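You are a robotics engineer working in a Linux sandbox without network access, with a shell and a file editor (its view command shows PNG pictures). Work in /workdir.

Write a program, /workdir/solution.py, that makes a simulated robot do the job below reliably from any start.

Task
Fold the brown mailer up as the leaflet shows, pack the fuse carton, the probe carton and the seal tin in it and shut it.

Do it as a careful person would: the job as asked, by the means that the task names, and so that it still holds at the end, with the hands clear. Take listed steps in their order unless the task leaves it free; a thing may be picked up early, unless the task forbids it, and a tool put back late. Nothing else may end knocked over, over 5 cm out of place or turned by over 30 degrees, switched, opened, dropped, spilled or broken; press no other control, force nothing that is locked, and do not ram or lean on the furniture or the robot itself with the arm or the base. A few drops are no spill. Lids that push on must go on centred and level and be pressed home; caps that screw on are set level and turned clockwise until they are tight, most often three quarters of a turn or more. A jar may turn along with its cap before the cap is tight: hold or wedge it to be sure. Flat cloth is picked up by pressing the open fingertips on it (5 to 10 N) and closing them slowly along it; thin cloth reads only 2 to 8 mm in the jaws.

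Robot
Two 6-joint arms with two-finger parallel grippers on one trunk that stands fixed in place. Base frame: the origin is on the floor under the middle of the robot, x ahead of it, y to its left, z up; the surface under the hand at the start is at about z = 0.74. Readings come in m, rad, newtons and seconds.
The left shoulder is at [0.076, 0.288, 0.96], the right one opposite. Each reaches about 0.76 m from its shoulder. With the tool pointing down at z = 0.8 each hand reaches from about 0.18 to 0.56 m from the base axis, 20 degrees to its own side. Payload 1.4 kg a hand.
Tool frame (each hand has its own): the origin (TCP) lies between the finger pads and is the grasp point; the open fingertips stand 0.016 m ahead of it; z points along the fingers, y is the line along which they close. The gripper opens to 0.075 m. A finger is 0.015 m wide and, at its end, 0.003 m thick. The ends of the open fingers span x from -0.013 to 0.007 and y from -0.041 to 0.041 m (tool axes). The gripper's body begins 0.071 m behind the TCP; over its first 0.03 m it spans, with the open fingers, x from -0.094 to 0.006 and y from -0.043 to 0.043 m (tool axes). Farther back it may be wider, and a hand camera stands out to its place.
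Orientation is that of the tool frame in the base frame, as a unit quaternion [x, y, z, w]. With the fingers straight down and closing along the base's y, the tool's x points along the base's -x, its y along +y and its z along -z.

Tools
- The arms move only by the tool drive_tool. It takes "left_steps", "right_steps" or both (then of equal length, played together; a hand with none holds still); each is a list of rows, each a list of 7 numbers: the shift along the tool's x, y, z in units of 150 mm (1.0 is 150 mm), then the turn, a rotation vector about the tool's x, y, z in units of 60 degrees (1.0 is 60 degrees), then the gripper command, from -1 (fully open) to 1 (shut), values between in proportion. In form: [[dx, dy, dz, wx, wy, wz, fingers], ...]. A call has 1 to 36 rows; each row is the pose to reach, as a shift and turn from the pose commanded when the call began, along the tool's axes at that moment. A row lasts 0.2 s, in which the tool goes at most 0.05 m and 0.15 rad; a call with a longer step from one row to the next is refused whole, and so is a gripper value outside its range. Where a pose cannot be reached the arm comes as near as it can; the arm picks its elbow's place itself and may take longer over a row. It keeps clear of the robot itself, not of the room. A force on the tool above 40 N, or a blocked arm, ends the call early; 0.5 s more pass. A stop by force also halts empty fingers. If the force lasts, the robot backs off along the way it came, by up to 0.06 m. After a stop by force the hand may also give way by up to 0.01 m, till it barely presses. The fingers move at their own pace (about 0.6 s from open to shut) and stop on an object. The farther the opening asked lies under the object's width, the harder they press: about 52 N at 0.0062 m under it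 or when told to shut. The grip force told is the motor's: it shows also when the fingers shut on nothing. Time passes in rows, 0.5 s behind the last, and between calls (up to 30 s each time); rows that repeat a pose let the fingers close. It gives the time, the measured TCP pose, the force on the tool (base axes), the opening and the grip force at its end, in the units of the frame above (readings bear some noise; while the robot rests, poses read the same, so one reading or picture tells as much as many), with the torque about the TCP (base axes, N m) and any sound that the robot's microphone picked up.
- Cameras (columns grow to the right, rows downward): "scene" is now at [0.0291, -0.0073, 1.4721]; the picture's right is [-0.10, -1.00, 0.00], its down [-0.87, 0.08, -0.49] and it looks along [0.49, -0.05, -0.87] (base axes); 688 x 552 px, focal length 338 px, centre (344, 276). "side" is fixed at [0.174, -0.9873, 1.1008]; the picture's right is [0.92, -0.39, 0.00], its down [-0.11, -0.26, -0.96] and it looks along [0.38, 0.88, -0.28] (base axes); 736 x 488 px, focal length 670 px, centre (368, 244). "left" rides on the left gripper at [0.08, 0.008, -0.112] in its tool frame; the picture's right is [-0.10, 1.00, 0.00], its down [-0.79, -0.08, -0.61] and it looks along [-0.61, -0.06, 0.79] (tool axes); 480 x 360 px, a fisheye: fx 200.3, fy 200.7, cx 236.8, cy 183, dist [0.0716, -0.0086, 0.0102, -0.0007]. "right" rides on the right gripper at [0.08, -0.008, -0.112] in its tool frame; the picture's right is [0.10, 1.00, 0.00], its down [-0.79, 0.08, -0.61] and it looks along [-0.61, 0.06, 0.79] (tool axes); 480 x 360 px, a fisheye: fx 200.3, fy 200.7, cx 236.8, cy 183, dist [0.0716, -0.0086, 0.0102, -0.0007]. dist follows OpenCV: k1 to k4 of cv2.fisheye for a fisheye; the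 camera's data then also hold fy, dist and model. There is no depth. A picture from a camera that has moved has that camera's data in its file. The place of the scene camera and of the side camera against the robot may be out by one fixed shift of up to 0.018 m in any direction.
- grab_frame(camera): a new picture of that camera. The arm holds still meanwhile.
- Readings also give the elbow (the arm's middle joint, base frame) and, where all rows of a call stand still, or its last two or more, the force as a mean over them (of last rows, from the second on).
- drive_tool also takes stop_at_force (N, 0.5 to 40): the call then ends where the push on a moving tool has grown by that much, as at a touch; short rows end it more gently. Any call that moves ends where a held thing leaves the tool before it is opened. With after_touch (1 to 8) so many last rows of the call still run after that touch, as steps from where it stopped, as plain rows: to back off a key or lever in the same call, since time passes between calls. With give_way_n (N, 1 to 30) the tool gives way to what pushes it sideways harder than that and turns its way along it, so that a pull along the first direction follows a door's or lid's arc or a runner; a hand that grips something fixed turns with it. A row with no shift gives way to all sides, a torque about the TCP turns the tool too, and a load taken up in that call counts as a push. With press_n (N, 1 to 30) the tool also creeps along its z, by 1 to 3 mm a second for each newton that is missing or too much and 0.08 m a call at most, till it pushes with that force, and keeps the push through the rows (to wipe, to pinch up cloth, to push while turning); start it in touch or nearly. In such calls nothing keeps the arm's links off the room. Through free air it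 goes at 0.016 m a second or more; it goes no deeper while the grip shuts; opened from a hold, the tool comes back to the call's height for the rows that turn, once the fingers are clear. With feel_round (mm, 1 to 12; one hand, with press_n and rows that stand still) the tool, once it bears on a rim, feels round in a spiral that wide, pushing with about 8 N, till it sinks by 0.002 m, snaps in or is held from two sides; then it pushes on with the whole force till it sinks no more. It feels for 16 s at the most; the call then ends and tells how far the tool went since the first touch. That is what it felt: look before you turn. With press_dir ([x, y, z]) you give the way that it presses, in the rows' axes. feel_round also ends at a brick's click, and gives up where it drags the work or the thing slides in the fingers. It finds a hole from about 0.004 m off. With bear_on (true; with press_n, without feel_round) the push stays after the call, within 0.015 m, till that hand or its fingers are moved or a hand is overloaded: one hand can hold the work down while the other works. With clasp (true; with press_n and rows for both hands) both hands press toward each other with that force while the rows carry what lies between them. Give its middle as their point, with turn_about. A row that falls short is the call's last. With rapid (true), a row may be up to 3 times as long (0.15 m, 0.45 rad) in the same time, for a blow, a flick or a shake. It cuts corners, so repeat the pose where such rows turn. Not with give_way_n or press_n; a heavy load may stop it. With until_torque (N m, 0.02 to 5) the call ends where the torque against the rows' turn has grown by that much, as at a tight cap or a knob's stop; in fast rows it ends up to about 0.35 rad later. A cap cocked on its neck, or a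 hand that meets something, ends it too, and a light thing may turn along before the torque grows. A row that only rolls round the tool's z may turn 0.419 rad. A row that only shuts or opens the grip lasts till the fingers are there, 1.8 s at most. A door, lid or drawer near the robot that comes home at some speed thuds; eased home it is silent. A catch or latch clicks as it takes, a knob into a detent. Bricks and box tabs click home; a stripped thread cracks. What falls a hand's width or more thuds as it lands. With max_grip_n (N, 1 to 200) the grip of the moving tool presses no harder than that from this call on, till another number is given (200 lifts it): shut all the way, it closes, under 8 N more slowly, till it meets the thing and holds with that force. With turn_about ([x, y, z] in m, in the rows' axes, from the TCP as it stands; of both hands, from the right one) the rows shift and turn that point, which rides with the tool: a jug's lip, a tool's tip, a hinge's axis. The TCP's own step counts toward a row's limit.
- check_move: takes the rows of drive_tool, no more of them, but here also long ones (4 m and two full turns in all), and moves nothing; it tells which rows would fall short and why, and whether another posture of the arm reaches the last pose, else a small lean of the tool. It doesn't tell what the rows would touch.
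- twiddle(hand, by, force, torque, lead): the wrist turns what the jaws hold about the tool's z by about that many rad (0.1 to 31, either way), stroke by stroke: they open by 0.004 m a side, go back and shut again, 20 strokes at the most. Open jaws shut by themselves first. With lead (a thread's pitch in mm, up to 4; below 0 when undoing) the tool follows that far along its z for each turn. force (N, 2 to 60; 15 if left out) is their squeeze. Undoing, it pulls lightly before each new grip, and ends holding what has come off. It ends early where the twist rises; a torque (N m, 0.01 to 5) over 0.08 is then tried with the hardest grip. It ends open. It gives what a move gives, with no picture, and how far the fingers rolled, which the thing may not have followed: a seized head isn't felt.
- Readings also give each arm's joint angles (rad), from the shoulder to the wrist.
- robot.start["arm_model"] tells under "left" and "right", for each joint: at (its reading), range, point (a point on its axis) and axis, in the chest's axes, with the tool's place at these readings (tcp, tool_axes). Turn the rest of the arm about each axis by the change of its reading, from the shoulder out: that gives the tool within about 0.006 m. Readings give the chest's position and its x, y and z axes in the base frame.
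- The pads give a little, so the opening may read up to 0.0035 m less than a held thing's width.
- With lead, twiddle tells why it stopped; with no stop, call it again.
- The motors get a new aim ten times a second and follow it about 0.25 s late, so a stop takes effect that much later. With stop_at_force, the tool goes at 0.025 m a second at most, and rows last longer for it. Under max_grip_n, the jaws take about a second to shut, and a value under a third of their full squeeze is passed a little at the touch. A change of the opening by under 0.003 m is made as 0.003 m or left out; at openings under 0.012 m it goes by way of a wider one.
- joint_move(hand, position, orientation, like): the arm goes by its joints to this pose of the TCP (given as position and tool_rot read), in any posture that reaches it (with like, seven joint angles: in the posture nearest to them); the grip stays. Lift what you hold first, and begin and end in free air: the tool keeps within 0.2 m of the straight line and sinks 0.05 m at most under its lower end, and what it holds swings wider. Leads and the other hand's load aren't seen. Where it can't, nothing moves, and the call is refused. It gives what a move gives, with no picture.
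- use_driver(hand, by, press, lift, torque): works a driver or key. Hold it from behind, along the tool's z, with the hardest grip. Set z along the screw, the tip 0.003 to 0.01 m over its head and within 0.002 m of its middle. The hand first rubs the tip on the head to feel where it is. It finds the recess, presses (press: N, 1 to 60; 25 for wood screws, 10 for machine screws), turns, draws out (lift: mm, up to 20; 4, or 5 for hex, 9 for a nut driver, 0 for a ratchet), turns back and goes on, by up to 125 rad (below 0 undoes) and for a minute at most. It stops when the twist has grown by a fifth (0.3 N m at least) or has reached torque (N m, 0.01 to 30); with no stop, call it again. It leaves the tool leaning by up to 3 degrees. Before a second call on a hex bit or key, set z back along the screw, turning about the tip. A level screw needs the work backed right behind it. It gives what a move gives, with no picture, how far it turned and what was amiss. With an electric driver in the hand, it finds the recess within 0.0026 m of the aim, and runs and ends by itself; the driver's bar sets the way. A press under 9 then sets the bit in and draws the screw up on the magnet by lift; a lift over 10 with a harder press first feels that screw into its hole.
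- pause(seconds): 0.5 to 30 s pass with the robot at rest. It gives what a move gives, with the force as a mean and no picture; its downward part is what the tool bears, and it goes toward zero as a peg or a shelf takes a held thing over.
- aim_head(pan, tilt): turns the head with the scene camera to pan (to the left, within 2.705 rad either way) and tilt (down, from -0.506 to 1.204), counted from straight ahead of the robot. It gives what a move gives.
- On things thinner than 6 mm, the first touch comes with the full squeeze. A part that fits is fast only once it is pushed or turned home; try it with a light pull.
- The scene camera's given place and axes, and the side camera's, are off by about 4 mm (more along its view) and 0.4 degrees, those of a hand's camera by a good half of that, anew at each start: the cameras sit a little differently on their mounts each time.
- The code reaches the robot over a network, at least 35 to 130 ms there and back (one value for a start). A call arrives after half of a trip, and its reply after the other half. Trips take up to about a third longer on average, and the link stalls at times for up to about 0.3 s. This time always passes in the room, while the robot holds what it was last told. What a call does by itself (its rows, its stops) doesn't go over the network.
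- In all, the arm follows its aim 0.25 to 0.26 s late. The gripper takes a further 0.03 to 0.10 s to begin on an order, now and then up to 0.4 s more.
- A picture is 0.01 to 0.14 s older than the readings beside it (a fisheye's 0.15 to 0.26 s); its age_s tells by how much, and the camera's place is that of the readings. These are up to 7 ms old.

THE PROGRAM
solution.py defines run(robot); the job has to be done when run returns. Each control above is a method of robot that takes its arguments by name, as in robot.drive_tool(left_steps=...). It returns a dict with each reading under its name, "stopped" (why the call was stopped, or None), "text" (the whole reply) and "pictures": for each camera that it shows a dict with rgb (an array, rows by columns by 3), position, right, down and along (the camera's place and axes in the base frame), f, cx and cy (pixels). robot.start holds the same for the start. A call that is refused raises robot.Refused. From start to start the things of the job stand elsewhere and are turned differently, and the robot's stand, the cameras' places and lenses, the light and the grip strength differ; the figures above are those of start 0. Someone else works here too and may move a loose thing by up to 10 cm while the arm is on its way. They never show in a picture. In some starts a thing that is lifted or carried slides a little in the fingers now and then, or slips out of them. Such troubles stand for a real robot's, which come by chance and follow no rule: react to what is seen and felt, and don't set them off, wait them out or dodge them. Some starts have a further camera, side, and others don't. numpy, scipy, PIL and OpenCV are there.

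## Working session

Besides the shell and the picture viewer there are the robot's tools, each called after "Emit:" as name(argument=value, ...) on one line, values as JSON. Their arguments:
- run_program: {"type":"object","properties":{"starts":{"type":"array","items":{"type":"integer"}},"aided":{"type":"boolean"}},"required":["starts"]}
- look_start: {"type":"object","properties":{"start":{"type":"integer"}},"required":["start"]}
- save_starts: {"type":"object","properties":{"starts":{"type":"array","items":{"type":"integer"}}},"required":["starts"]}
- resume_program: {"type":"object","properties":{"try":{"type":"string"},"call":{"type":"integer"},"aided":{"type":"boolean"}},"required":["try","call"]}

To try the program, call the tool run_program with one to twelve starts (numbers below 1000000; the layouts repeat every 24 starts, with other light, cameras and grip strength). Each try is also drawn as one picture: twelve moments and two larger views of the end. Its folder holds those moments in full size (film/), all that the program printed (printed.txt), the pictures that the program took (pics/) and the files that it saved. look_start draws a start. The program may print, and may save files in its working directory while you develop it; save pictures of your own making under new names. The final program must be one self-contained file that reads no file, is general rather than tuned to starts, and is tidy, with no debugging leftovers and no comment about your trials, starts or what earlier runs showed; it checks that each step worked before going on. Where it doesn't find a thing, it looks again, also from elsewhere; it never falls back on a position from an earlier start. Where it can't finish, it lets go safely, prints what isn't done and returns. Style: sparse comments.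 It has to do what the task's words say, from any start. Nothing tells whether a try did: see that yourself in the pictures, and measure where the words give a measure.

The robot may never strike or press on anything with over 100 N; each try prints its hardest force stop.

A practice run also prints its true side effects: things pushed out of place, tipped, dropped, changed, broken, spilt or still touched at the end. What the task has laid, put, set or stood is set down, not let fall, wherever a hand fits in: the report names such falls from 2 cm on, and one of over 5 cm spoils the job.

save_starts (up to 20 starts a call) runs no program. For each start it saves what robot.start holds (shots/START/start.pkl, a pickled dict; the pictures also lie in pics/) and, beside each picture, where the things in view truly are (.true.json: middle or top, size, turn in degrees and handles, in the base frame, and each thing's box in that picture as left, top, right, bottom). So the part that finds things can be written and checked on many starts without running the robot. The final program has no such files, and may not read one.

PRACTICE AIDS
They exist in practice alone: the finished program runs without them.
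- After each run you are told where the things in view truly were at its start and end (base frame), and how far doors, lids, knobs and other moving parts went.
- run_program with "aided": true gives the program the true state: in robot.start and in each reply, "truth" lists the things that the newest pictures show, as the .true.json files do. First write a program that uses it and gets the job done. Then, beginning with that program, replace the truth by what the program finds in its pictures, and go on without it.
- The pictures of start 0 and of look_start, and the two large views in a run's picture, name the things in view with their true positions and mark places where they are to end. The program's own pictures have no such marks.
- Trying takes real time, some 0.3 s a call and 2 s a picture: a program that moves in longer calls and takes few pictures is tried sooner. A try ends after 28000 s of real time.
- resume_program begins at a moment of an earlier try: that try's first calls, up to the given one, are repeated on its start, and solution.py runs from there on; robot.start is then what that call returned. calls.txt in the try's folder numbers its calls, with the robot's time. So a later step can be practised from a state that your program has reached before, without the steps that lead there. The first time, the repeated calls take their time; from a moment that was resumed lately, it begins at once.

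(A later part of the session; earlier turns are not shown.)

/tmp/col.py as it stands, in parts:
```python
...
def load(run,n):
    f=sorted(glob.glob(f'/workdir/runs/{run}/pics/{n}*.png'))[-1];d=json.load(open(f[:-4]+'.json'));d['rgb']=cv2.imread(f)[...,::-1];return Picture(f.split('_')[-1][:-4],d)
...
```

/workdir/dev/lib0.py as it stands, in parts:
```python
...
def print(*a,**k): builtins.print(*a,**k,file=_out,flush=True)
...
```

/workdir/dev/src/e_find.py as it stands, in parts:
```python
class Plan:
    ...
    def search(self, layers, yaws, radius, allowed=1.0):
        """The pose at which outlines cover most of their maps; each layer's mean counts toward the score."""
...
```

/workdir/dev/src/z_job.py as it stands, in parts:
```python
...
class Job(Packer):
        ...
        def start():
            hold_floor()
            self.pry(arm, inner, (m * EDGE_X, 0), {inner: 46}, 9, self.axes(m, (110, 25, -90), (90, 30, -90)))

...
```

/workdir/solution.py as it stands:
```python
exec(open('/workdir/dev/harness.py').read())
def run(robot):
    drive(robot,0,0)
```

```bash
cd /workdir; cat dev/src/k_pack.py; cat dev/harness.py; cat dev/mk.sh
```

```text
GRIP = 10.0


def grasp(T, width, lean, slide, skew=0.0, tilt=0.0):
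    """The aim for jaws across an item at the pose T, with the fingers leaning along its x."""
    R = T[:3, :3] @ rot(EZ, skew) @ rot(EX, tilt) @ pointing(EX, lean, -EX)
    return aim_at(apply(T, (slide, 0, 2.5 + 8.5 * sind(lean) + width / 2 * abs(sind(tilt)))), R, width)


class Packer(Closer):
    """The ways of finding and moving the things that go into the mailer."""

    def find(self, items, *names, reach=np.inf):
        """Updates items from new pictures, looking no farther than reach from where they were."""
        pics = [self.eyes.picture(name) for name in names or ["scene"]]
        frames = self.box.frames()
        walls = [apply(frames[k], [(*p, 0) for p in PANELS[k][3]]) for k in ("front", "outer+", "outer-") if self.box.angles[k] > 60]
        for pic in pics:
            pic.hide([stand_piece(self.stand)] + walls, 1)
        for item in items:
            old, item.T, item.packed = item.T, find_item(pics, item, self.limits, reach), False
            if item.T is None:
                continue
            if old is not None and abs(wrap(yaw_of(item.T) - yaw_of(old))) > 90:
                item.T = item.T @ pose(R=rot(EZ, 180))
            x, y, _ = apply(inv(self.box.T), item.corners()).T
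            if walls and abs(x.mean()) < FLOOR_X and abs(y.mean()) < FLOOR_Y:
                item.T[2, 3] += 2 * HALF
                item.packed = np.abs(x).max() < 82 and -53 < y.min() and y.max() < 66
        self.note("found")
        return all(item.T is not None for item in items)

    def seek(self, item):
        """Finds an item anew, if need be with the hands' cameras from several places."""
        if self.find([item], reach=130):
            return
        self.park()
        if self.find([item]):
            return
        for x, y in ((330, 60), (330, 380), (420, 250)):
            for arm in self.rig.arms.values():
                self.travel(arm, Aim(pose((x, arm.side * y, BENCH + 290), pointing(EX, 25, -EX)), OPEN))
                seen = self.find([item], arm.name)
                self.park(arm)
                if seen:
                    return
        raise Failed(f"the {item.name} is nowhere to be seen")

    def choose_grasp(self, arm, item, goals):
        """A grasp that has room where the item lies and along one of the goals, each a list of its poses."""
        start, item.T = item.T, None
        things = self.around(arm)
        item.T, width = start, item.size[1]
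        options = list(product(range(0, 360, 20) if item.round else (0, 180), (22, 12, 32, 2, 42), (24, 12),
                               [0] if item.round else (0, -10, 10, -22), (0, -14, 14, -26, 26), (0, -12, 12)))

        def cost(option):
            _, lean, spare, slide, skew, tilt = option
            return 0.05 * abs(lean - 20) - 0.15 * spare + 0.1 * abs(slide) + 0.25 * abs(skew) + 0.35 * abs(tilt)

        for need in (9, 4, 0):
            ends = {}
            for heading, lean, spare, slide, skew, tilt in sorted(options, key=cost):
                turned = pose(R=rot(EZ, heading))
                opening = min(width / cosd(skew) + spare + 0.6 * abs(skew), OPEN)
                aim = grasp(start @ turned, opening, lean, slide, skew, tilt)
                if not arm.reaches(aim.shifted(35 * EZ)) or self.room(arm, aim, things) < need:
                    continue
                if (lean, slide) not in ends:
                    ways = ([grasp(T, width + 7, lean, slide) for T in goal] for goal in goals)
                    ends[lean, slide] = next((way for way in ways if all(self.room(arm, end, things) >= need - 6 for end in way)), None)
                if ends[lean, slide]:
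                    return aim, ends[lean, slide]
        return None

    def pick(self, arm, item, aim):
        planned = item.T
        self.travel(arm, aim.shifted(35 * EZ))
        if not self.find([item], "scene", arm.name, reach=150):
            raise Moved(f"the {item.name} is gone")
        if item.round:
            item.T[:3, :3] = planned[:3, :3]
        shift, turn = gap(planned, item.T)
        if shift > 15 or turn > 15:
            raise Moved(f"the {item.name} has moved")
        aim = aim.but(T=item.T @ inv(planned) @ aim.T)
        arm.engaged = True
        self.move(arm, aim.shifted(25 * EZ), aim.shifted(2 * EZ), speed=40, still=2)
        for depth in (1.5, 5, 8):
            if arm.spot()[2] - arm.aim.spot()[2] > 2.2:
                break
            self.move(arm, aim.shifted(-depth * EZ), speed=20, still=2)
        self.note("down", arm)
        aim = aim.shifted((arm.spot() - aim.spot()) * EZ + 2.5 * EZ)
        self.move(arm, aim, still=0)
        self.grip(arm, GRIP)
        self.note("gripped", arm)
        arm.cargo = balls(apply(inv(aim.T), item.balls()[:, :3]), item.size[2] / 2)
        item.T, item.packed = None, False
        self.check_hold(arm, item)
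        self.move(arm, arm.aim.shifted(35 * EZ), resume=0)

    def check_hold(self, arm, item):
        if not -7 < arm.width - item.size[1] < 4:
            raise Failed(f"the {item.name} is not in the jaws")

    def shift_item(self, arm, item, goals, by_way_of=None):
        """Picks an item up and sets it down along one of the goals; tells whether a grasp was found for that."""
        chosen = self.choose_grasp(arm, item, goals)
        if chosen is None:
            return False
        aim, way = chosen
        held = [end.but(width=0.0) for end in way]
        try:
            self.pick(arm, item, aim)
            if by_way_of is not None:
                low = held[0].shifted(by_way_of - held[0].spot())
                if self.room(arm, low, self.around(arm)) > 25:
                    self.travel(arm, low)
            self.check_hold(arm, item)
            self.travel(arm, held[0])
            self.check_hold(arm, item)
            if by_way_of is not None:
                self.confirm(arm, 7.0)
            self.move(arm, *held[1:], held[-1].shifted(-5 * EZ), speed=50, still=2, resume=0)
            self.note("set down", arm)
            self.move(arm, arm.aim.but(width=way[-1].width), still=4)
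            item.T = flat_pose(*way[-1].spot()[:2], 0)
            self.move(arm, way[-1].shifted(25 * EZ), way[0].shifted((way[-1].spot() - way[1].spot()) * (1, 1, 0)), max_grip_n=200)
            arm.engaged = False
        except Failed:
            self.put_back(arm, item)
            raise
        finally:
            arm.cargo = None
        return True

    def put_back(self, arm, item):
        """Sets down whatever a hand may still hold, at a free place on the bench."""
        if arm.cargo is not None and arm.width > 8:
            hand = arm.aim.but(force=(0, 0, 0))
            above = hand.shifted(self.parking(arm, item)[0][0][:3, 3] + 5 * EZ - hand.spot())
            self.travel(arm, above)
            self.move(arm, above.shifted(-38 * EZ), speed=40, resume=0)
        self.free(arm)

    def parking(self, arm, item, zone=None):
        """Goals for an item on its own side of the bench, clear of the other things and of a zone."""
        (near, _), (right, left) = self.limits
        others = np.vstack([self.standing, card_balls(self.box)] + [o.balls() for o in self.items if o is not item and o.T is not None])
        found = []
        for x, y in product(np.arange(near + 70, near + 330, 20), arm.side * np.arange(330, 660, 20)):
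            outward = yaw_of(pose(R=axes(EZ, vec(x, y, 0) - arm.chain.points[0])))
            for turn in (0, -40, 40):
                T = flat_pose(x, y, outward + turn)
                corners = item.corners(T)
                if corners[:, 1].min() < right + 25 or corners[:, 1].max() > left - 25 or apart(item.balls(T), others) < 40:
                    continue
                if zone is None or (corners[:, :2] @ zone[:, :2].T + zone[:, 2]).max(1).min() > 10:
                    found.append((np.hypot(x - 330, abs(y) - 400) + 0.3 * abs(turn), [pose(35 * EZ) @ T, T]))
        if not found:
            raise Failed(f"there is no free place for the {item.name}")
        return [goal for _, goal in sorted(found, key=lambda pair: pair[0])[:60]]

    def draw_near(self, arm, item):
        """Drags an item toward the arm's foot under a fingertip."""
        start, inward = item.T, unit((arm.chain.points[0] - item.T[:3, 3]) * (1, 1, 0))
        item.T = None
        things = self.around(arm)
        item.T = start
        places = [apply(start, (0, 0, item.size[2])) + t * inward for t in np.linspace(8, 108, 5)]
        ways = [self.dragging(arm, places, lean, camera) for lean in (35, 45, 55, 62) for camera in (0, -90, 90)]
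        way = max(ways, key=lambda way: min(10, *[self.room(arm, aim, things) for aim in way + [way[0].shifted(20 * EZ)]]))
        self.travel(arm, way[0].shifted(20 * EZ))
        arm.engaged = True
        self.move(arm, way[0], way[0].but(force=-3 * EZ), *[aim.but(force=1.2 * inward - 3 * EZ) for aim in way], speed=40)
        self.free(arm)

    def hand_for(self, item):
        return self.rig.left if item.T[1, 3] > (60 if item.round else -60) else self.rig.right

    def set_aside(self, item, zone=None):
        arm = self.hand_for(item)
        self.park(self.rig.other(arm))
        if not self.shift_item(arm, item, self.parking(arm, item, zone)):
            self.draw_near(arm, item)

    def pack(self, item, lowered_at, ends_at):
        """Lowers an item into the tray where there is room and slides it up to its place.

        The tin is taken across the tray and goes in tilted, which keeps the wrist off the upright lid."""
        arm, height = self.hand_for(item), 2 * HALF
        heading, y, tilt = (180, 20, 18) if item.round else (90, 4, 0)
        self.find([other for other in self.items if other.packed], reach=130)
        for other in self.items:
            if other.packed and apart(other.balls(), item.balls(self.box.T @ flat_pose(ends_at, y, 90, height))) < -10:
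                lowered_at, height = ends_at, height + other.size[2]
        height += item.size[1] / 2 * sind(tilt)
        way = ((lowered_at, y - 12 - 0.7 * tilt, 95), (lowered_at, y - tilt / 3, height + 26), (lowered_at, y, height + 4),
               (ends_at, y, height + 4), (ends_at, y, height))
        goal = [self.box.T @ pose(place, rot(EX, tilt) @ rot(EZ, heading)) for place in way]
        self.park(self.rig.other(arm))
        if not self.shift_item(arm, item, [goal], self.box.at(-arm.side * 220, -15, 40)):
            self.set_aside(item)
# development harness: exec'd by solution.py during experiments
import builtins
exec(open('/workdir/dev/env.py').read())
_out=open('out.txt','w')
def log(*a): builtins.print(*a,file=_out,flush=True)
class Proxy:
    def __init__(s,robot,n=0): s._r=robot; s.start=robot.start; s.n=n; s.Refused=robot.Refused; s.rec=[]; s.truth=robot.start.get('truth'); s.t=robot.start.get('time_s',0)
    def __getattr__(s,k):
        f=getattr(s._r,k)
        def call(**a):
            r=f(**a); s.n+=1; s.t=r.get('time_s',s.t)
            if r.get('truth'): s.truth=r['truth']
            s.rec.append((s.n,k,a,r))
            if k in('drive_tool','pause','joint_move'):
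                for l in r['text'].split('\n'):
                    if not any(w in l for w in('_position','_rot','_force:','_torque','_width','_joint','_elbow','chest','head pan','time_s','joints allow','mean force','mean torque','stops so far')): log(f'   ![{s.n}]',l[:220])
            return r
        return call
    def save(s): pickle.dump((s.start,s.rec),open('log.pkl','wb'))
import signal,threading
def watchdog(seconds):
    def bark():
        import faulthandler
        log('WATCHDOG'); faulthandler.dump_traceback(file=_out); os._exit(3)
    t=threading.Timer(seconds,bark); t.daemon=True; t.start()
watchdog(float(os.environ.get('DOG',6000)))
def checkpoint(job,name,**extra):
    r=job.robot; job.robot=job.rig.robot=None; pics=job.__dict__.pop('pics',None)
    pickle.dump((r.n,dump_state(job),extra),open(f'cp_{name}.pkl','wb')); job.robot=job.rig.robot=r; job.pics=pics; log(f'== checkpoint {name} call {r.n} t={r.t:.0f}')
def dump_state(o):
    if type(o).__name__ in('Bench','Folder','Job','Rig','Eyes','Arm','Aim','Mailer','Chain','Item'): return ('OBJ',type(o).__name__,{k:dump_state(v) for k,v in vars(o).items() if k not in('rig','left','right','reply') or type(o).__name__ in('Bench','Folder','Job')})
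    if isinstance(o,dict): return {k:dump_state(v) for k,v in o.items()}
    if isinstance(o,list): return [dump_state(v) for v in o]
    return o
def load_state(o):
    if isinstance(o,tuple) and len(o)==3 and isinstance(o[0],str) and o[0]=='OBJ':
        c=globals().get('Job',Folder) if o[1] in('Bench','Folder','Job') else globals()[o[1]];x=c.__new__(c);x.__dict__.update({k:load_state(v) for k,v in o[2].items()});return x
    if isinstance(o,dict): return {k:load_state(v) for k,v in o.items()}
    if isinstance(o,list): return [load_state(v) for v in o]
    return o
def restore(robot,path):
    n,state,extra=pickle.load(open('/workdir/runs/'+path+'.pkl','rb'));job=load_state(state)
    job.robot=job.rig.robot=Proxy(robot,n);job.eyes.rig=job.rig;job.rig.left,job.rig.right=job.rig.arms.values();job.extra=extra;job.rig.__dict__.setdefault('clicks',0);job.rig.recovering=False;[a.__dict__.setdefault('unsure',False) for a in job.rig.arms.values()];return job
def tell(job,tag='',cam='scene',grab=True):
    if grab: job.robot.grab_frame(camera=cam)
    T={t['name']:t for t in job.robot.truth};b=T.get('brown mailer',{})
    log(f'[{job.robot.n}]',tag,'box',[round(1000*v) for v in b.get('centre',[])],b.get('yaw'),b.get('tilt'),' '.join(f"{SHORT[k[13:]]}={t['now']:.0f}" for k,t in T.items() if 'now' in t and abs(t['now'])>.6))
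    return {SHORT[k[13:]]:t['now'] for k,t in T.items() if 'now' in t}
def say(job,arm,tag=''):
    B=inv(job.box.T);R=B[:3,:3]
    log(f'[{job.robot.n}]',tag,arm.name[0],'at',apply(B,arm.spot()),'off',R@(arm.spot()-arm.aim.spot()),'push',R@arm.push(),'felt',-R@arm.felt[:3],'w %.1f'%arm.width)
def _note(job,tag,arm=None,cam=None):
    if arm: say(job,arm,tag)
    if not job.robot.truth: return
    if tag=='found':
        T={t['name']:t for t in job.robot.truth}
        log(f'[{job.robot.n}] found',' | '.join(f"{i.name[:4]} "+('None' if i.T is None else f"{i.T[:2,3]} {yaw_of(i.T):.0f}{' IN'+str(apply(inv(job.box.T),i.T[:3,3])) if i.packed else ''}")+(f" ({[round(1000*v) for v in T[i.name]['centre']]} {T[i.name].get('yaw')} {T[i.name].get('tilt')})" if i.name in T else '') for i in job.items))
    elif arm and not os.environ.get('QUICK'): tell(job,tag,cam or arm.name)
    elif not arm: log(f'[{job.robot.n}] -- {tag}')
Folder.note=_note
print=log
def drive(robot,first=0,last=99,cp=None,prepare=None):
    import traceback
    job=restore(robot,cp) if cp else Job(Proxy(robot));t0=time.time()
    if prepare: prepare(job)
    try:
        for i,(name,f) in enumerate(job.stages()):
            if first<=i<=last:
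                f();checkpoint(job,str(i+1));log('== DONE',i,name,f'real {time.time()-t0:.0f}')
                if i==0: log('stand',job.stand[:2,3],yaw_of(job.stand),'limits',np.array(job.limits).ravel(),'doubt',[round(job.eyes.doubt(a,a.chain.ik(pose((400,0,760),axes(-EZ,-EX)))),1) for a in job.rig.arms.values()])
    except Exception as e:
        log('== FAILED',name,repr(e)); log(''.join(traceback.format_tb(e.__traceback__)[-1 if isinstance(e,Failed) else -4:]))
        try: job.robot.grab_frame(camera='side' if 'side' in job.robot.start['pictures'] else 'scene'); job.park()
        except Exception as e: log('park',repr(e))
    return job
_stroke=Bench.stroke
def stance_of(job,R,mirror=1):
    z,x=job.box.T[:3,:3].T@R[:,2],job.box.T[:3,:3].T@R[:,0];c=x-z*x[2]/z[2]
    return tuple(int(round(v)) for v in(np.degrees(np.arctan2(z[1],mirror*z[0])),np.degrees(np.arccos(-z[2])),np.degrees(np.arctan2(c[1],mirror*c[0]))))
def _logged_stroke(job,arm,stations,keys,*a,**k):
    try: return _stroke(job,arm,stations,keys,*a,**k)
    finally:
        if job.last_room[0]<4 or job.last_room[1]>25:
            log('   stroke',arm.name,'room %.0f bend %.0f'%job.last_room,[stance_of(job,R) for R in keys])
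            if os.environ.get('SEARCH'): search(job,arm,stations,keys)
def search(job,arm,stations,keys):
    rng=np.random.default_rng(0);idx=np.linspace(0,len(stations)-1,len(keys)).round().astype(int);found=[]
    def rooms(ks): return [job.room(arm,p(R),th) for (p,th),R in zip(stations,between(ks,len(stations)))]
    log('      nominal',np.array(rooms(keys)))
    for i,R0 in zip(idx,keys):
        c=[]
        for _ in range(1500):
            R=job.axes(1,(rng.uniform(-180,180),75*rng.random()**.7,rng.uniform(-180,180)))[0];r=job.room(arm,stations[i][0](R),stations[i][1])
            c.append((min(r,16)-.03*gap(pose(R=R),pose(R=R0))[1],round(r),stance_of(job,R)))
        log('      key',i,[x[1:] for x in sorted(c,reverse=True)[:4]])
Bench.stroke=_logged_stroke
def compare(job,tag=''):
    T={t['name']:t for t in job.robot.truth or []};tr={SHORT[k[13:]]:t['now'] for k,t in T.items() if 'now' in t};b=job.box
    log(f'[{job.robot.n}] fit {tag} m={b.match:.2f} n={sum(b.seen.values()):.0f}',b.T[:3,3],'%.1f'%yaw_of(b.T),'| true',[round(1000*v) for v in T.get('brown mailer',{}).get('centre',[])],T.get('brown mailer',{}).get('yaw'),' '.join(f'{k}={b.angles[k]:.0f}~{b.doubt[k]:.0f}({tr.get(k,np.nan):.0f})' for k in b.doubt if b.doubt[k]>1.5 or abs(b.angles[k]-tr.get(k,b.angles[k]))>3 or k in job.asked))
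    for p in job.pics: cv2.imwrite(f'fit_{job.robot.n}_{p.name}.jpg',overlay(p,b,2)[...,::-1],[cv2.IMWRITE_JPEG_QUALITY,88])
_look=Bench.look
def _logged_look(job,*a,**k):
    b=_look(job,*a,**k);job.asked=list(k.get('scan') or [])+list(k.get('loose') or [])
    compare(job)
    return b
Bench.look=_logged_look

_travel=Rig.travel
def _logged_travel(rig,arm,goal,things,margin=15.):
    try: return _travel(rig,arm,goal,things,margin)
    except Failed:
        for tag,aim in(('from',arm.aim),('to',goal)):
            q=arm.chain.ik(aim.T)
            if q is None: log('   travel',tag,'no ik',aim.T[:3,3]); continue
            S=Shape(arm.chain,q,aim.width);log('   travel',tag,aim.T[:3,3],np.degrees(q).round(),'slack %.0f furn %.0f things %.0f partner %.0f'%(arm.chain.slack(q),S.from_furniture(),S.from_balls(things),S.from_balls(rig.other(arm).shape().balls())))
        raise
Rig.travel=_logged_travel
#!/bin/bash
# mock several starts, two at a time
cd /workdir/dev; printf '%s\n' "$@" | xargs -P2 -I{} sh -c 'OMP_NUM_THREADS=1 DOG=400 timeout 420 python3 mock.py {} 2>&1 | grep -v "^stand\|stroke.*room [0-9]" | tail -6 | sed "s/^/{}: /" > /tmp/mk_{}.txt'; for s in "$@"; do cat /tmp/mk_$s.txt; done
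```

```bash
cd /workdir; python3 - <<'E'
import json,re,glob
S=json.load(open('dev/stands.json'))
for f in sorted(glob.glob('runs/04[89]_start*/out.txt')+glob.glob('runs/051_start*/out.txt')):
    s=re.search(r'start(\d+)',f)[1]
    for l in open(f):
        if l.startswith('stand'):
            v=[float(x) for x in re.findall(r'-?\d+\.?\d*',l.split('doubt')[0])]
            S[s]=[v[0],v[1],round(v[2]),v[3],v[6]]
json.dump(S,open('dev/stands.json','w'));print(S)
E
sed -n '/^def mismatch/,$p' dev/src/d_vision.py; sed -n '/^def find_blank/,/^def find_bench/p;/^def stand_piece/,/^class Item/p' dev/src/e_find.py; grep -n "^BOARD" dev/src/e_find.py; cat dev/mock.py
```

```text
{'0': [665.0, -192.5, -95, 188.0, 594.0], '1': [615.0, -242.5, -99, 200.0, 588.0], '2': [632.5, -97.5, -80, 192.0, 700.0], '3': [732.5, -210.0, -100, 246.0, 584.0], '4': [690.0, -47.5, -90, 200.0, 698.0], '5': [605.0, -210.0, -99, 214.0, 542.0], '6': [622.5, -220.0, -87, 194.0, 592.0], '7': [557.5, -95.0, -75, 185.0, 748.0], '8': [545.0, -215.0, -74, 185.0, 640.0], '9': [560.0, -22.5, -83, 192.0, 738.0], '10': [650.0, -200.0, -80, 185.0, 640.0], '11': [597.5, -205.0, -93, 206.0, 632.0], '12': [750.0, -237.5, -105, 236.0, 546.0], '13': [605.0, -97.5, -86, 185.0, 690.0], '14': [707.5, -142.5, -97, 232.0, 644.0], '15': [632.5, -115.0, -91, 185.0, 694.0], '16': [687.5, -142.5, -97, 200.0, 682.0], '17': [690.0, -30.0, -109, 238.0, 742.0], '18': [582.5, -120.0, -95, 190.0, 690.0], '19': [605.0, -165.0, -84, 185.0, 590.0], '20': [720.0, -207.5, -86, 292.0, 590.0], '21': [730, -262, -84, 246, 700], '22': [715, -167, -87, 242, 700], '23': [632.5, -50.0, -108, 185.0, 644.0]}
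def mismatch(pics, box):
    """The number of pixels in which the pictures and the model disagree."""
    frames = box.frames()
    return sum(np.count_nonzero(((draw_mailer(pic, frames) > 0) != pic.card) & (pic.hidden == 0)) for pic in pics)


def relocate(pic, box):
    """The mailer, shifted and turned to where its silhouette covers most of the card in a picture."""
    seen = np.pad(((2 * pic.card.astype(np.float32) - 1) * (pic.hidden == 0))[::2, ::2], 32)
    best = (-np.inf, box)
    for turn in range(-42, 43, 6):
        T = box.T @ pose(R=rot(EZ, turn))
        score = cv2.matchTemplate(seen, draw_mailer(pic, box.but(T=T).frames())[::2, ::2].astype(np.float32), cv2.TM_CCORR)
        shift = 2 * (vec(*np.unravel_index(score.argmax(), score.shape))[::-1] - 32)
        T[:3, 3] = pic.on_plane(pic.project(T[:3, 3]) + shift, BENCH)
        best = max(best, (score.max(), box.but(T=T)), key=lambda pair: pair[0])
    return best[1]


def outline_points(pic, frames):
    """Points of the mailer's silhouette in a picture: place, panel, pixel and outward direction."""
    P, ahead, beyond, panel = [], [], [], []
    for i, (name, F) in enumerate(frames.items()):
        rim = RIMS[name][0]
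        p, t, n = apply(F, rim[:, :3]), rim[:, 3:6] @ F[:3, :3].T, rim[:, 6:] @ F[:3, :3].T
        sight = p - pic.T[:3, 3]
        normal = np.cross(sight, t)
        normal *= np.sign(np.sum(normal * n, axis=1, keepdims=True))
        normal /= np.linalg.norm(normal, axis=1, keepdims=True) + 1e-9
        p = p + HALF * np.sign(normal @ F[:3, 2])[:, None] * F[:3, 2]
        P.append(p)
        ahead.append(p + t)
        beyond.append(p + normal)
        panel.append(np.full(len(p), i))
    P, panel = np.vstack(P), np.concatenate(panel)
    uv = pic.project(P)
    t = pic.project(np.vstack(ahead)) - uv
    length = np.linalg.norm(t, axis=1) + 1e-9
    n = t[:, ::-1] * (1, -1) / length[:, None]
    n *= np.sign(np.sum(n * (pic.project(np.vstack(beyond)) - uv), axis=1, keepdims=True))
    mask = draw_mailer(pic, frames).astype(np.float32)
    ok = (pic.sample(mask, uv + 2 * n) < 0.3) & (pic.sample(mask, uv + 4.5 * n) < 0.3)
    ok &= pic.in_view(uv) & pic.in_view(uv + 3 * n) & pic.in_view(uv - 3 * n)
    return P[ok], panel[ok], uv[ok], n[ok], np.minimum(length[ok] * 5 / 3, 1.0)


def find_edges(pic, uv, n, reach):
    """How far along n, in pixels, the card really ends; NaN where no edge shows."""
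    s = np.arange(-reach - 3, reach + 3.1, 0.5)
    where = uv[:, None] + s[None, :, None] * n[:, None]
    profile = pic.sample(pic.brown, where)
    inside, outside = profile[:, :-12], profile[:, 12:]
    slope = profile[:, 4:-8] - profile[:, 8:-4]
    good = (inside > 22) & (outside < 0.55 * inside) & (slope > 5) & pic.in_view(where)[:, 12:]
    score = np.where(good, np.minimum(slope / np.maximum(inside, 1), 1), 0) * np.exp(-0.5 * (s[6:-6] / reach) ** 2)
    k = np.clip(score.argmax(1), 2, score.shape[1] - 3)
    rows, near = np.arange(len(k))[:, None], k[:, None] + np.arange(-2, 3)
    w = np.maximum(slope[rows, near] - 0.5 * slope[rows, near].max(1, keepdims=True), 0) + 1e-9
    return np.where(score.max(1) > 0, (s[6:-6][near] * w).sum(1) / w.sum(1), np.nan)


def twisted(T, twist, centre):
    R = expm(twist[3:])
    return pose(centre + twist[:3] - R @ centre, R) @ T


def fit_mailer(pics, guess, shift=5.0, loose=None, lift=0.05, reach=(10, 7, 5, 3, 3, 2), spread=None):
    """Moves the model, its loose creases and the cameras until the silhouettes agree.

    shift is how far the mailer may have slid, loose tells by crease how far it may have turned.
    The result carries how sure each angle is and which share of each panel's rim was met."""
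    loose = loose or {}
    names, order = list(loose), list(PANELS)
    m = 6 + len(names)
    sigma = np.r_[shift, shift, lift, lift / 80, lift / 80, shift / 120, np.radians([loose[k] for k in names])]
    prior = np.zeros((m + 6 * len(pics),) * 2)
    prior[:m, :m] = np.diag(sigma ** -2.0)
    prior[m:, m:] = np.linalg.inv(block_diag(*[pic.spread for pic in pics]) if spread is None else spread)
    moved = np.array([[k in lineage(panel) for k in names] for panel in order], float).reshape(len(order), -1)
    starts = [pic.T.copy() for pic in pics]
    x, box = np.zeros(len(prior)), guess.but()
    for r in reach:
        frames = box.frames()
        H, g = prior.copy(), -prior @ x
        met, seen = np.zeros(len(order)), np.zeros(len(order))
        for i, pic in enumerate(pics):
            P, panel, uv, n, weight = outline_points(pic, frames)
            pic.match = 0.0
            if not len(P):
                continue
            d = find_edges(pic, uv, n, r)
            found = np.isfinite(d)
            d = np.where(found, d, 0)
            grad = np.column_stack([np.sum((pic.project(P + e) - uv) * n, axis=1) for e in np.eye(3)])
            J = np.zeros((len(P), len(x)))
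            J[:, :3], J[:, 3:6] = grad, np.cross(P - box.T[:3, 3], grad)
            for j, k in enumerate(names):
                point, axis = crease_line(k)
                F = frames[k]
                J[:, 6 + j] = moved[panel, j] * (np.cross(P - apply(F, point), grad) @ (F[:3, :3] @ axis))
            J[:, m + 6 * i:m + 6 * i + 6] = -np.hstack([grad, np.cross(P - pic.T[:3, 3], grad)])
            w = found * weight / (1 + (d / (0.35 * r)) ** 2) ** 2 / (0.4 + 0.25 * r) ** 2
            H += J.T @ (J * w[:, None])
            g += J.T @ (w * d)
            pic.match = np.sum(weight * (found & (np.abs(d) < 1.5))) / max(weight.sum(), 1)
            np.add.at(seen, panel, weight)
            np.add.at(met, panel, weight * (found & (np.abs(d) < 1.5)))
        x += np.linalg.solve(H, g)
        box = guess.but({k: guess.angles[k] + np.degrees(x[6 + j]) for j, k in enumerate(names)},
                        twisted(guess.T, x[:6], guess.T[:3, 3]))
        for i, pic in enumerate(pics):
            pic.T = twisted(starts[i], x[m + 6 * i:m + 6 * i + 6], starts[i][:3, 3])
    cov = np.linalg.inv(H)
    box.camera_shift, box.camera_cov = x[m:], cov[m:, m:]
    box.doubt = {k: np.degrees(np.sqrt(cov[6 + j, 6 + j])) for j, k in enumerate(names)}
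    box.met, box.seen = dict(zip(order, met)), dict(zip(order, seen))
    box.match = met.sum() / max(seen.sum(), 1)
    return box
def find_blank(pics):
    plan = Plan(5.0)
    seen = sum(plan.of(pic, 2.0 * pic.card - 1) for pic in pics).clip(-1, 1)
    panels = [outline for _, _, _, outline in PANELS.values()]
    around = [np.array(outline) + shift for outline in panels for shift in product((-25, 25), repeat=2)]
    score, T = plan.search([(seen, panels, []), (-0.5 * seen, around, panels)], range(0, 360, 5), 360)
    return Mailer(T) if score > 0.5 else None


def find_bench(pic):
def stand_piece(T):
    return apply(T, np.vstack([on_board(rectangle((0, BOARD[0]), (0, BOARD[1]))), block((0, BOARD[0]), [190], [0])]))


class Item:
71:BOARD, BOARD_LEAN = (428.0, 305.0), 31.0
# dry run of solution.py against a kinematic stand-in: python3 mock.py START
import sys,os
D='/tmp/mock'+sys.argv[1];os.makedirs(D,exist_ok=True);os.chdir(D);os.environ.setdefault('DOG','120')
exec(compile(open(os.environ.get('SOL','/workdir/solution.py')).read(),'solution.py','exec'))
STANDS=json.load(open('/workdir/dev/stands.json'));N=int(sys.argv[1]);_S=STANDS[str(N%24)]
find_stand=lambda pic: flat_pose(*_S[:3])
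find_bench=lambda pic: (_S[3],_S[4])
_seat=Folder.seat
def _mock_seat(job,arm,m): job.rig.clicks+=1;_seat(job,arm,m);job.rig.clicks+=1
Folder.seat=_mock_seat
JOBS=[]
_init=Bench.__init__
def _mock_init(job,r): _init(job,r);JOBS.append(job)
Bench.__init__=_mock_init
class Mock:
    class Refused(Exception): pass
    def __init__(s,n):
        s.start=start(n);s.ch={h:Chain(s.start['arm_model'][h],s.start['chest position']) for h in HANDS}
        s.T={h:s.ch[h].tool.copy() for h in HANDS};s.w={h:75 for h in HANDS};s.t=0;s.grip={h:200 for h in HANDS};s.held={};s.items=make_items();T=truth(n);s.box=true_box(T)
        for i in s.items: i.T=flat_pose(*np.array(T[i.name]['centre'][:2])*1000,T[i.name]['yaw'])
        s.mount={h:inv(s.T[h])@Picture(h,s.start['pictures'][h],cast=1).T for h in HANDS}
    def reply(s):
        r={'stopped':None,'text':'time_s: 0','time_s':s.t}
        for h in HANDS:
            q=s.ch[h].ik(s.T[h]);r|={h+'_position':list(s.T[h][:3,3]/1000),h+'_tool_rot':list(Rotation.from_matrix(s.T[h][:3,:3]).as_quat()),h+'_joint angles':list(np.insert(q,2,0)),h+'_width':s.w[h]/1000,h+'_gripper_force':0,h+'_force':[0,0,0],h+'_torque':[0,0,0]}
        return r
    def drive_tool(s,**a):
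        for h in HANDS:
            rows=a.get(h+'_steps')
            if not rows: continue
            assert len(rows)<=36;T0=s.T[h]
            for r in rows:
                T=T0@pose(np.array(r[:3])*150,expm(np.array(r[3:6])*np.pi/3));d,t=gap(T,s.T[h]);assert d<=50 and t<=8.6,(d,t);s.T[h]=T;s.w[h]=(1-r[6])*37.5
            n=len(rows);s.grip[h]=a.get('max_grip_n',s.grip[h])
            if h in s.held:
                i,rel=s.held[h];i.T=s.T[h]@rel
                if s.w[h]>i.size[1]: del s.held[h];i.T=flat_pose(*i.T[:2,3],yaw_of(i.T))
                else: s.w[h]=i.size[1]-1
            elif s.w[h]<1 and s.grip[h]<100:
                s.w[h]=10
                for i in s.items:
                    if np.linalg.norm(i.T[:3,3]-apply(s.T[h],TIP))<35 and s.grip[h]<12: s.held[h]=i,inv(s.T[h])@i.T;s.w[h]=i.size[1]-1
        s.t+=.2*n+.6;return s.reply()
    def joint_move(s,hand,position,orientation,like): s.T[hand]=pose(np.array(position)*1000,Rotation.from_quat(orientation).as_matrix());return s.reply()
    def pause(s,seconds): s.t+=seconds;return s.reply()
    def aim_head(s,**a): return s.reply()
    def check_move(s,**a): return {'text':'every row is in reach'}
    def grab_frame(s,camera):
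        d=dict(s.start['pictures'][camera])
        if camera in HANDS:
            T=s.T[camera]@s.mount[camera];d|=dict(position=T[:3,3]/1000,right=T[:3,0],down=T[:3,1],along=T[:3,2])
        job=JOBS[-1];pic=Picture(camera,d,cast=1);pic.given=pic.T.copy();job.eyes.place(pic);m=draw_mailer(pic,(job.box or s.box).frames())
        rgb=np.where(m[...,None]>0,np.array([190,150,105],'u1'),np.array([70,70,70],'u1'))
        for i,c in zip(s.items,((230,230,230),(220,180,30),(30,90,200))): pic.fill(rgb,cv2.convexHull(pic.project(i.corners()).astype('f4'))[:,0],c)
        d['rgb']=rgb
        return {'pictures':{camera:d},'truth':None}
def _true_q(arm):
    q=arm.chain.ik(arm.aim.T) if hasattr(arm,'aim') else None
    return arm.read_q if q is None else q
Arm.q=property(_true_q)
_restore=restore
def restore(robot,path):
    job=_restore(robot,path)
    for h,a in job.rig.arms.items(): robot.T[h]=a.commanded.copy();robot.w[h]=a.aim.width
    JOBS.append(job)
    for i,j in zip(robot.items,job.items):
        if j.T is not None: i.T=j.T.copy()
    return job
cv2.imwrite=lambda *a:None
t=time.time();run(Mock(N%24));builtins.print(''.join([l[:170].rstrip()+chr(10) for l in open('out.txt') if l[0]!='[' and 'checkpoint' not in l and ('DONE' not in l or os.environ.get('ALL'))][-25:]),'cpu',time.time()-t)
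```

```bash
cd /workdir; for s in 0 17; do sed -n '/DONE 10/,/DONE 11/p' runs/049_start$s/out.txt | grep "set down\|pack the\|found.*IN" | cut -c1-330 | awk '!/found/ || prev ~ /pack the/ || prev2 ~ /pack the/ {print} {prev2=prev; prev=$0}'; done; for s in 0 17 23 8 11; do grep -o "m=[0-9.]*" runs/049_start$s/out.txt | cut -c3- | sort | head -12 | tr '\n' ' '; echo; done
```

```text
[523] set down l at [-39.2   7.4  16.9] off [ 6.6  3.1 11.9] push [ 0.6  2.6 -6. ] felt [-0.2  2.4 -8.7] w 35.4
[524] set down box [396, -5, 741] -91.0 0 inner-=88 outer-=90 front_ear-=90 front=90 back_ear-=90 top-=91 back=89 inner+=92 front_ear+=90 outer+=90
[526] -- pack the probe carton
[529] found prob [394.4  43.3] -1 IN[-40.9   3.9   3. ] ([401, 37, 753] -3.0 0) | fuse [338.  384.5] 18 ([351, 380, 748] 17.0 0) | seal [ 517. -426.] 0 ([513, -433, 748] 132.0 0)
[530] found prob [394.4  43.3] -1 IN[-40.9   3.9   3. ] ([401, 37, 753] -3.0 0) | fuse [338.5 386.2] 18 ([351, 380, 748] 17.0 0) | seal [ 517. -426.] 0 ([513, -433, 748] 132.0 0)
[547] set down l at [ 4.4  6.2 13.9] off [5.6 1.7 8.9] push [ 0.4  1.8 -3.5] felt [-0.3  2.  -5.2] w 43.2
[548] set down box [396, -4, 741] -91.0 0 front=90 back=89 inner+=92 outer+=90 front_ear+=90 inner-=88 back_ear+=90 top+=88 front_ear-=90 outer-=90 back_ear-=90
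[550] -- pack the fuse carton
[553] found prob [394.4  43.3] -1 IN[-40.4   3.    3. ] ([403, 43, 753] -6.0 0) | fuse [398.6  -1.3] -2 IN[4.3 7.2 3. ] ([399, -8, 751] -3.0 0) | seal [ 517. -426.] 0 ([513, -433, 748] 132.0 0)
[554] found prob [394.4  43.3] -1 IN[-40.4   3.    3. ] ([403, 43, 753] -6.0 0) | fuse [398.6  -1.3] -2 IN[4.3 7.2 3. ] ([399, -8, 751] -3.0 0) | seal [ 519.6 -424.2] 0 ([513, -433, 748] 132.0 0)
[571] set down r at [42.  18.2 31.5] off [-0.5 -0.5  3.8] push [-0.6  1.  -2.4] felt [-1.6  1.9 -3.7] w 52.7
[572] set down box [396, -4, 741] -91.0 0 inner+=92 back_ear+=90 outer+=90 top+=88 front_ear+=90 back=89 front=90 inner-=88 back_ear-=90
[574] -- pack the seal tin
[577] found prob [395.3  49.4] -3 IN[-46.3   4.    2.9] ([403, 43, 753] -6.0 0) | fuse [399.3  -1.6] -2 IN[4.7 8.  3. ] ([399, -8, 751] -3.0 0) | seal [419. -40.] 0 IN[43.1 27.6  3. ] ([413, -45, 761] -140.0 25)
[571] set down l at [-45.9   3.8   9.2] off [-0.5 -0.5  4.2] push [ 0.3  0.8 -1.3] felt [ 0.4  2.  -4.7] w 35.2
[572] set down box [396, 1, 741] -89.0 0 inner-=90 outer-=90 front_ear-=90 back_ear-=90 front=90 top-=89 back=89 inner+=95 front_ear+=90 outer+=90
[574] -- pack the probe carton
[577] found prob [394.9  48.7] 1 IN[-44.8   5.9   3. ] ([402, 46, 753] 0.0 0) | fuse [308.6 476.7] 81 ([317, 481, 748] -105.0 0) | seal [ 327.1 -408.6] 0 ([334, -410, 748] 167.0 0)
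[578] found prob [394.9  48.7] 1 IN[-44.8   5.9   3. ] ([402, 46, 753] 0.0 0) | fuse [307.8 479.7] 78 ([317, 481, 748] -105.0 0) | seal [ 327.1 -408.6] 0 ([334, -410, 748] 167.0 0)
[595] set down l at [ 3.   6.2 11.1] off [4.  1.8 6.1] push [ 0.6  1.5 -3.1] felt [-1.2  0.6 -4.1] w 43.3
[596] set down box [396, 2, 741] -90.0 0 front=90 back=89 inner+=95 front_ear+=90 outer+=90 inner-=90 back_ear+=90 top+=84 front_ear-=90 outer-=90 back_ear-=90
[598] -- pack the fuse carton
[601] found prob [394.9  48.7] 1 IN[-44.7   5.2   3. ] ([403, 49, 753] -1.0 0) | fuse [399.8  -1. ] 1 IN[5.  9.9 3. ] ([402, -3, 751] 179.0 0) | seal [ 327.1 -408.6] 0 ([334, -410, 748] 167.0 0)
[602] found prob [394.9  48.7] 1 IN[-44.7   5.2   3. ] ([403, 49, 753] -1.0 0) | fuse [399.8  -1. ] 1 IN[5.  9.9 3. ] ([402, -3, 751] 179.0 0) | seal [ 330.3 -408.6] 0 ([334, -410, 748] 167.0 0)
[619] set down r at [44.2 18.7 29.9] off [ 1.3 -0.2  3.7] push [-0.6  0.9 -2. ] felt [-0.6  0.5 -3.4] w 53.2
[620] set down box [396, 2, 741] -90.0 0 inner+=95 outer+=90 back_ear+=90 top+=84 front_ear+=90 back=89 front=90 inner-=90 back_ear-=90
[622] -- pack the seal tin
[625] found prob [395.6  50.6] -0 IN[-46.5   5.9   3. ] ([403, 49, 753] -1.0 0) | fuse [400.2  -0.9] 1 IN[ 5.  10.3  3. ] ([402, -2, 751] 180.0 0) | seal [417.  -42.2] 0 IN[46.3 27.   3. ] ([414, -41, 761] -103.0 23)
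0.62 0.68 0.70 0.87 0.89 0.91 0.91 0.94 0.94 0.94 0.94 0.94 
0.49 0.55 0.66 0.71 0.87 0.87 0.90 0.90 0.91 0.93 0.93 0.94 
0.54 0.71 0.72 0.78 0.89 0.92 0.93 0.94 0.94 0.94 0.95 0.95 
0.67 0.68 0.69 0.93 0.94 0.94 0.94 0.95 0.96 0.96 0.96 0.97 
0.52 0.53 0.56 0.57 0.58 0.90 0.94 0.94 0.95 0.96 0.97 0.97 
```

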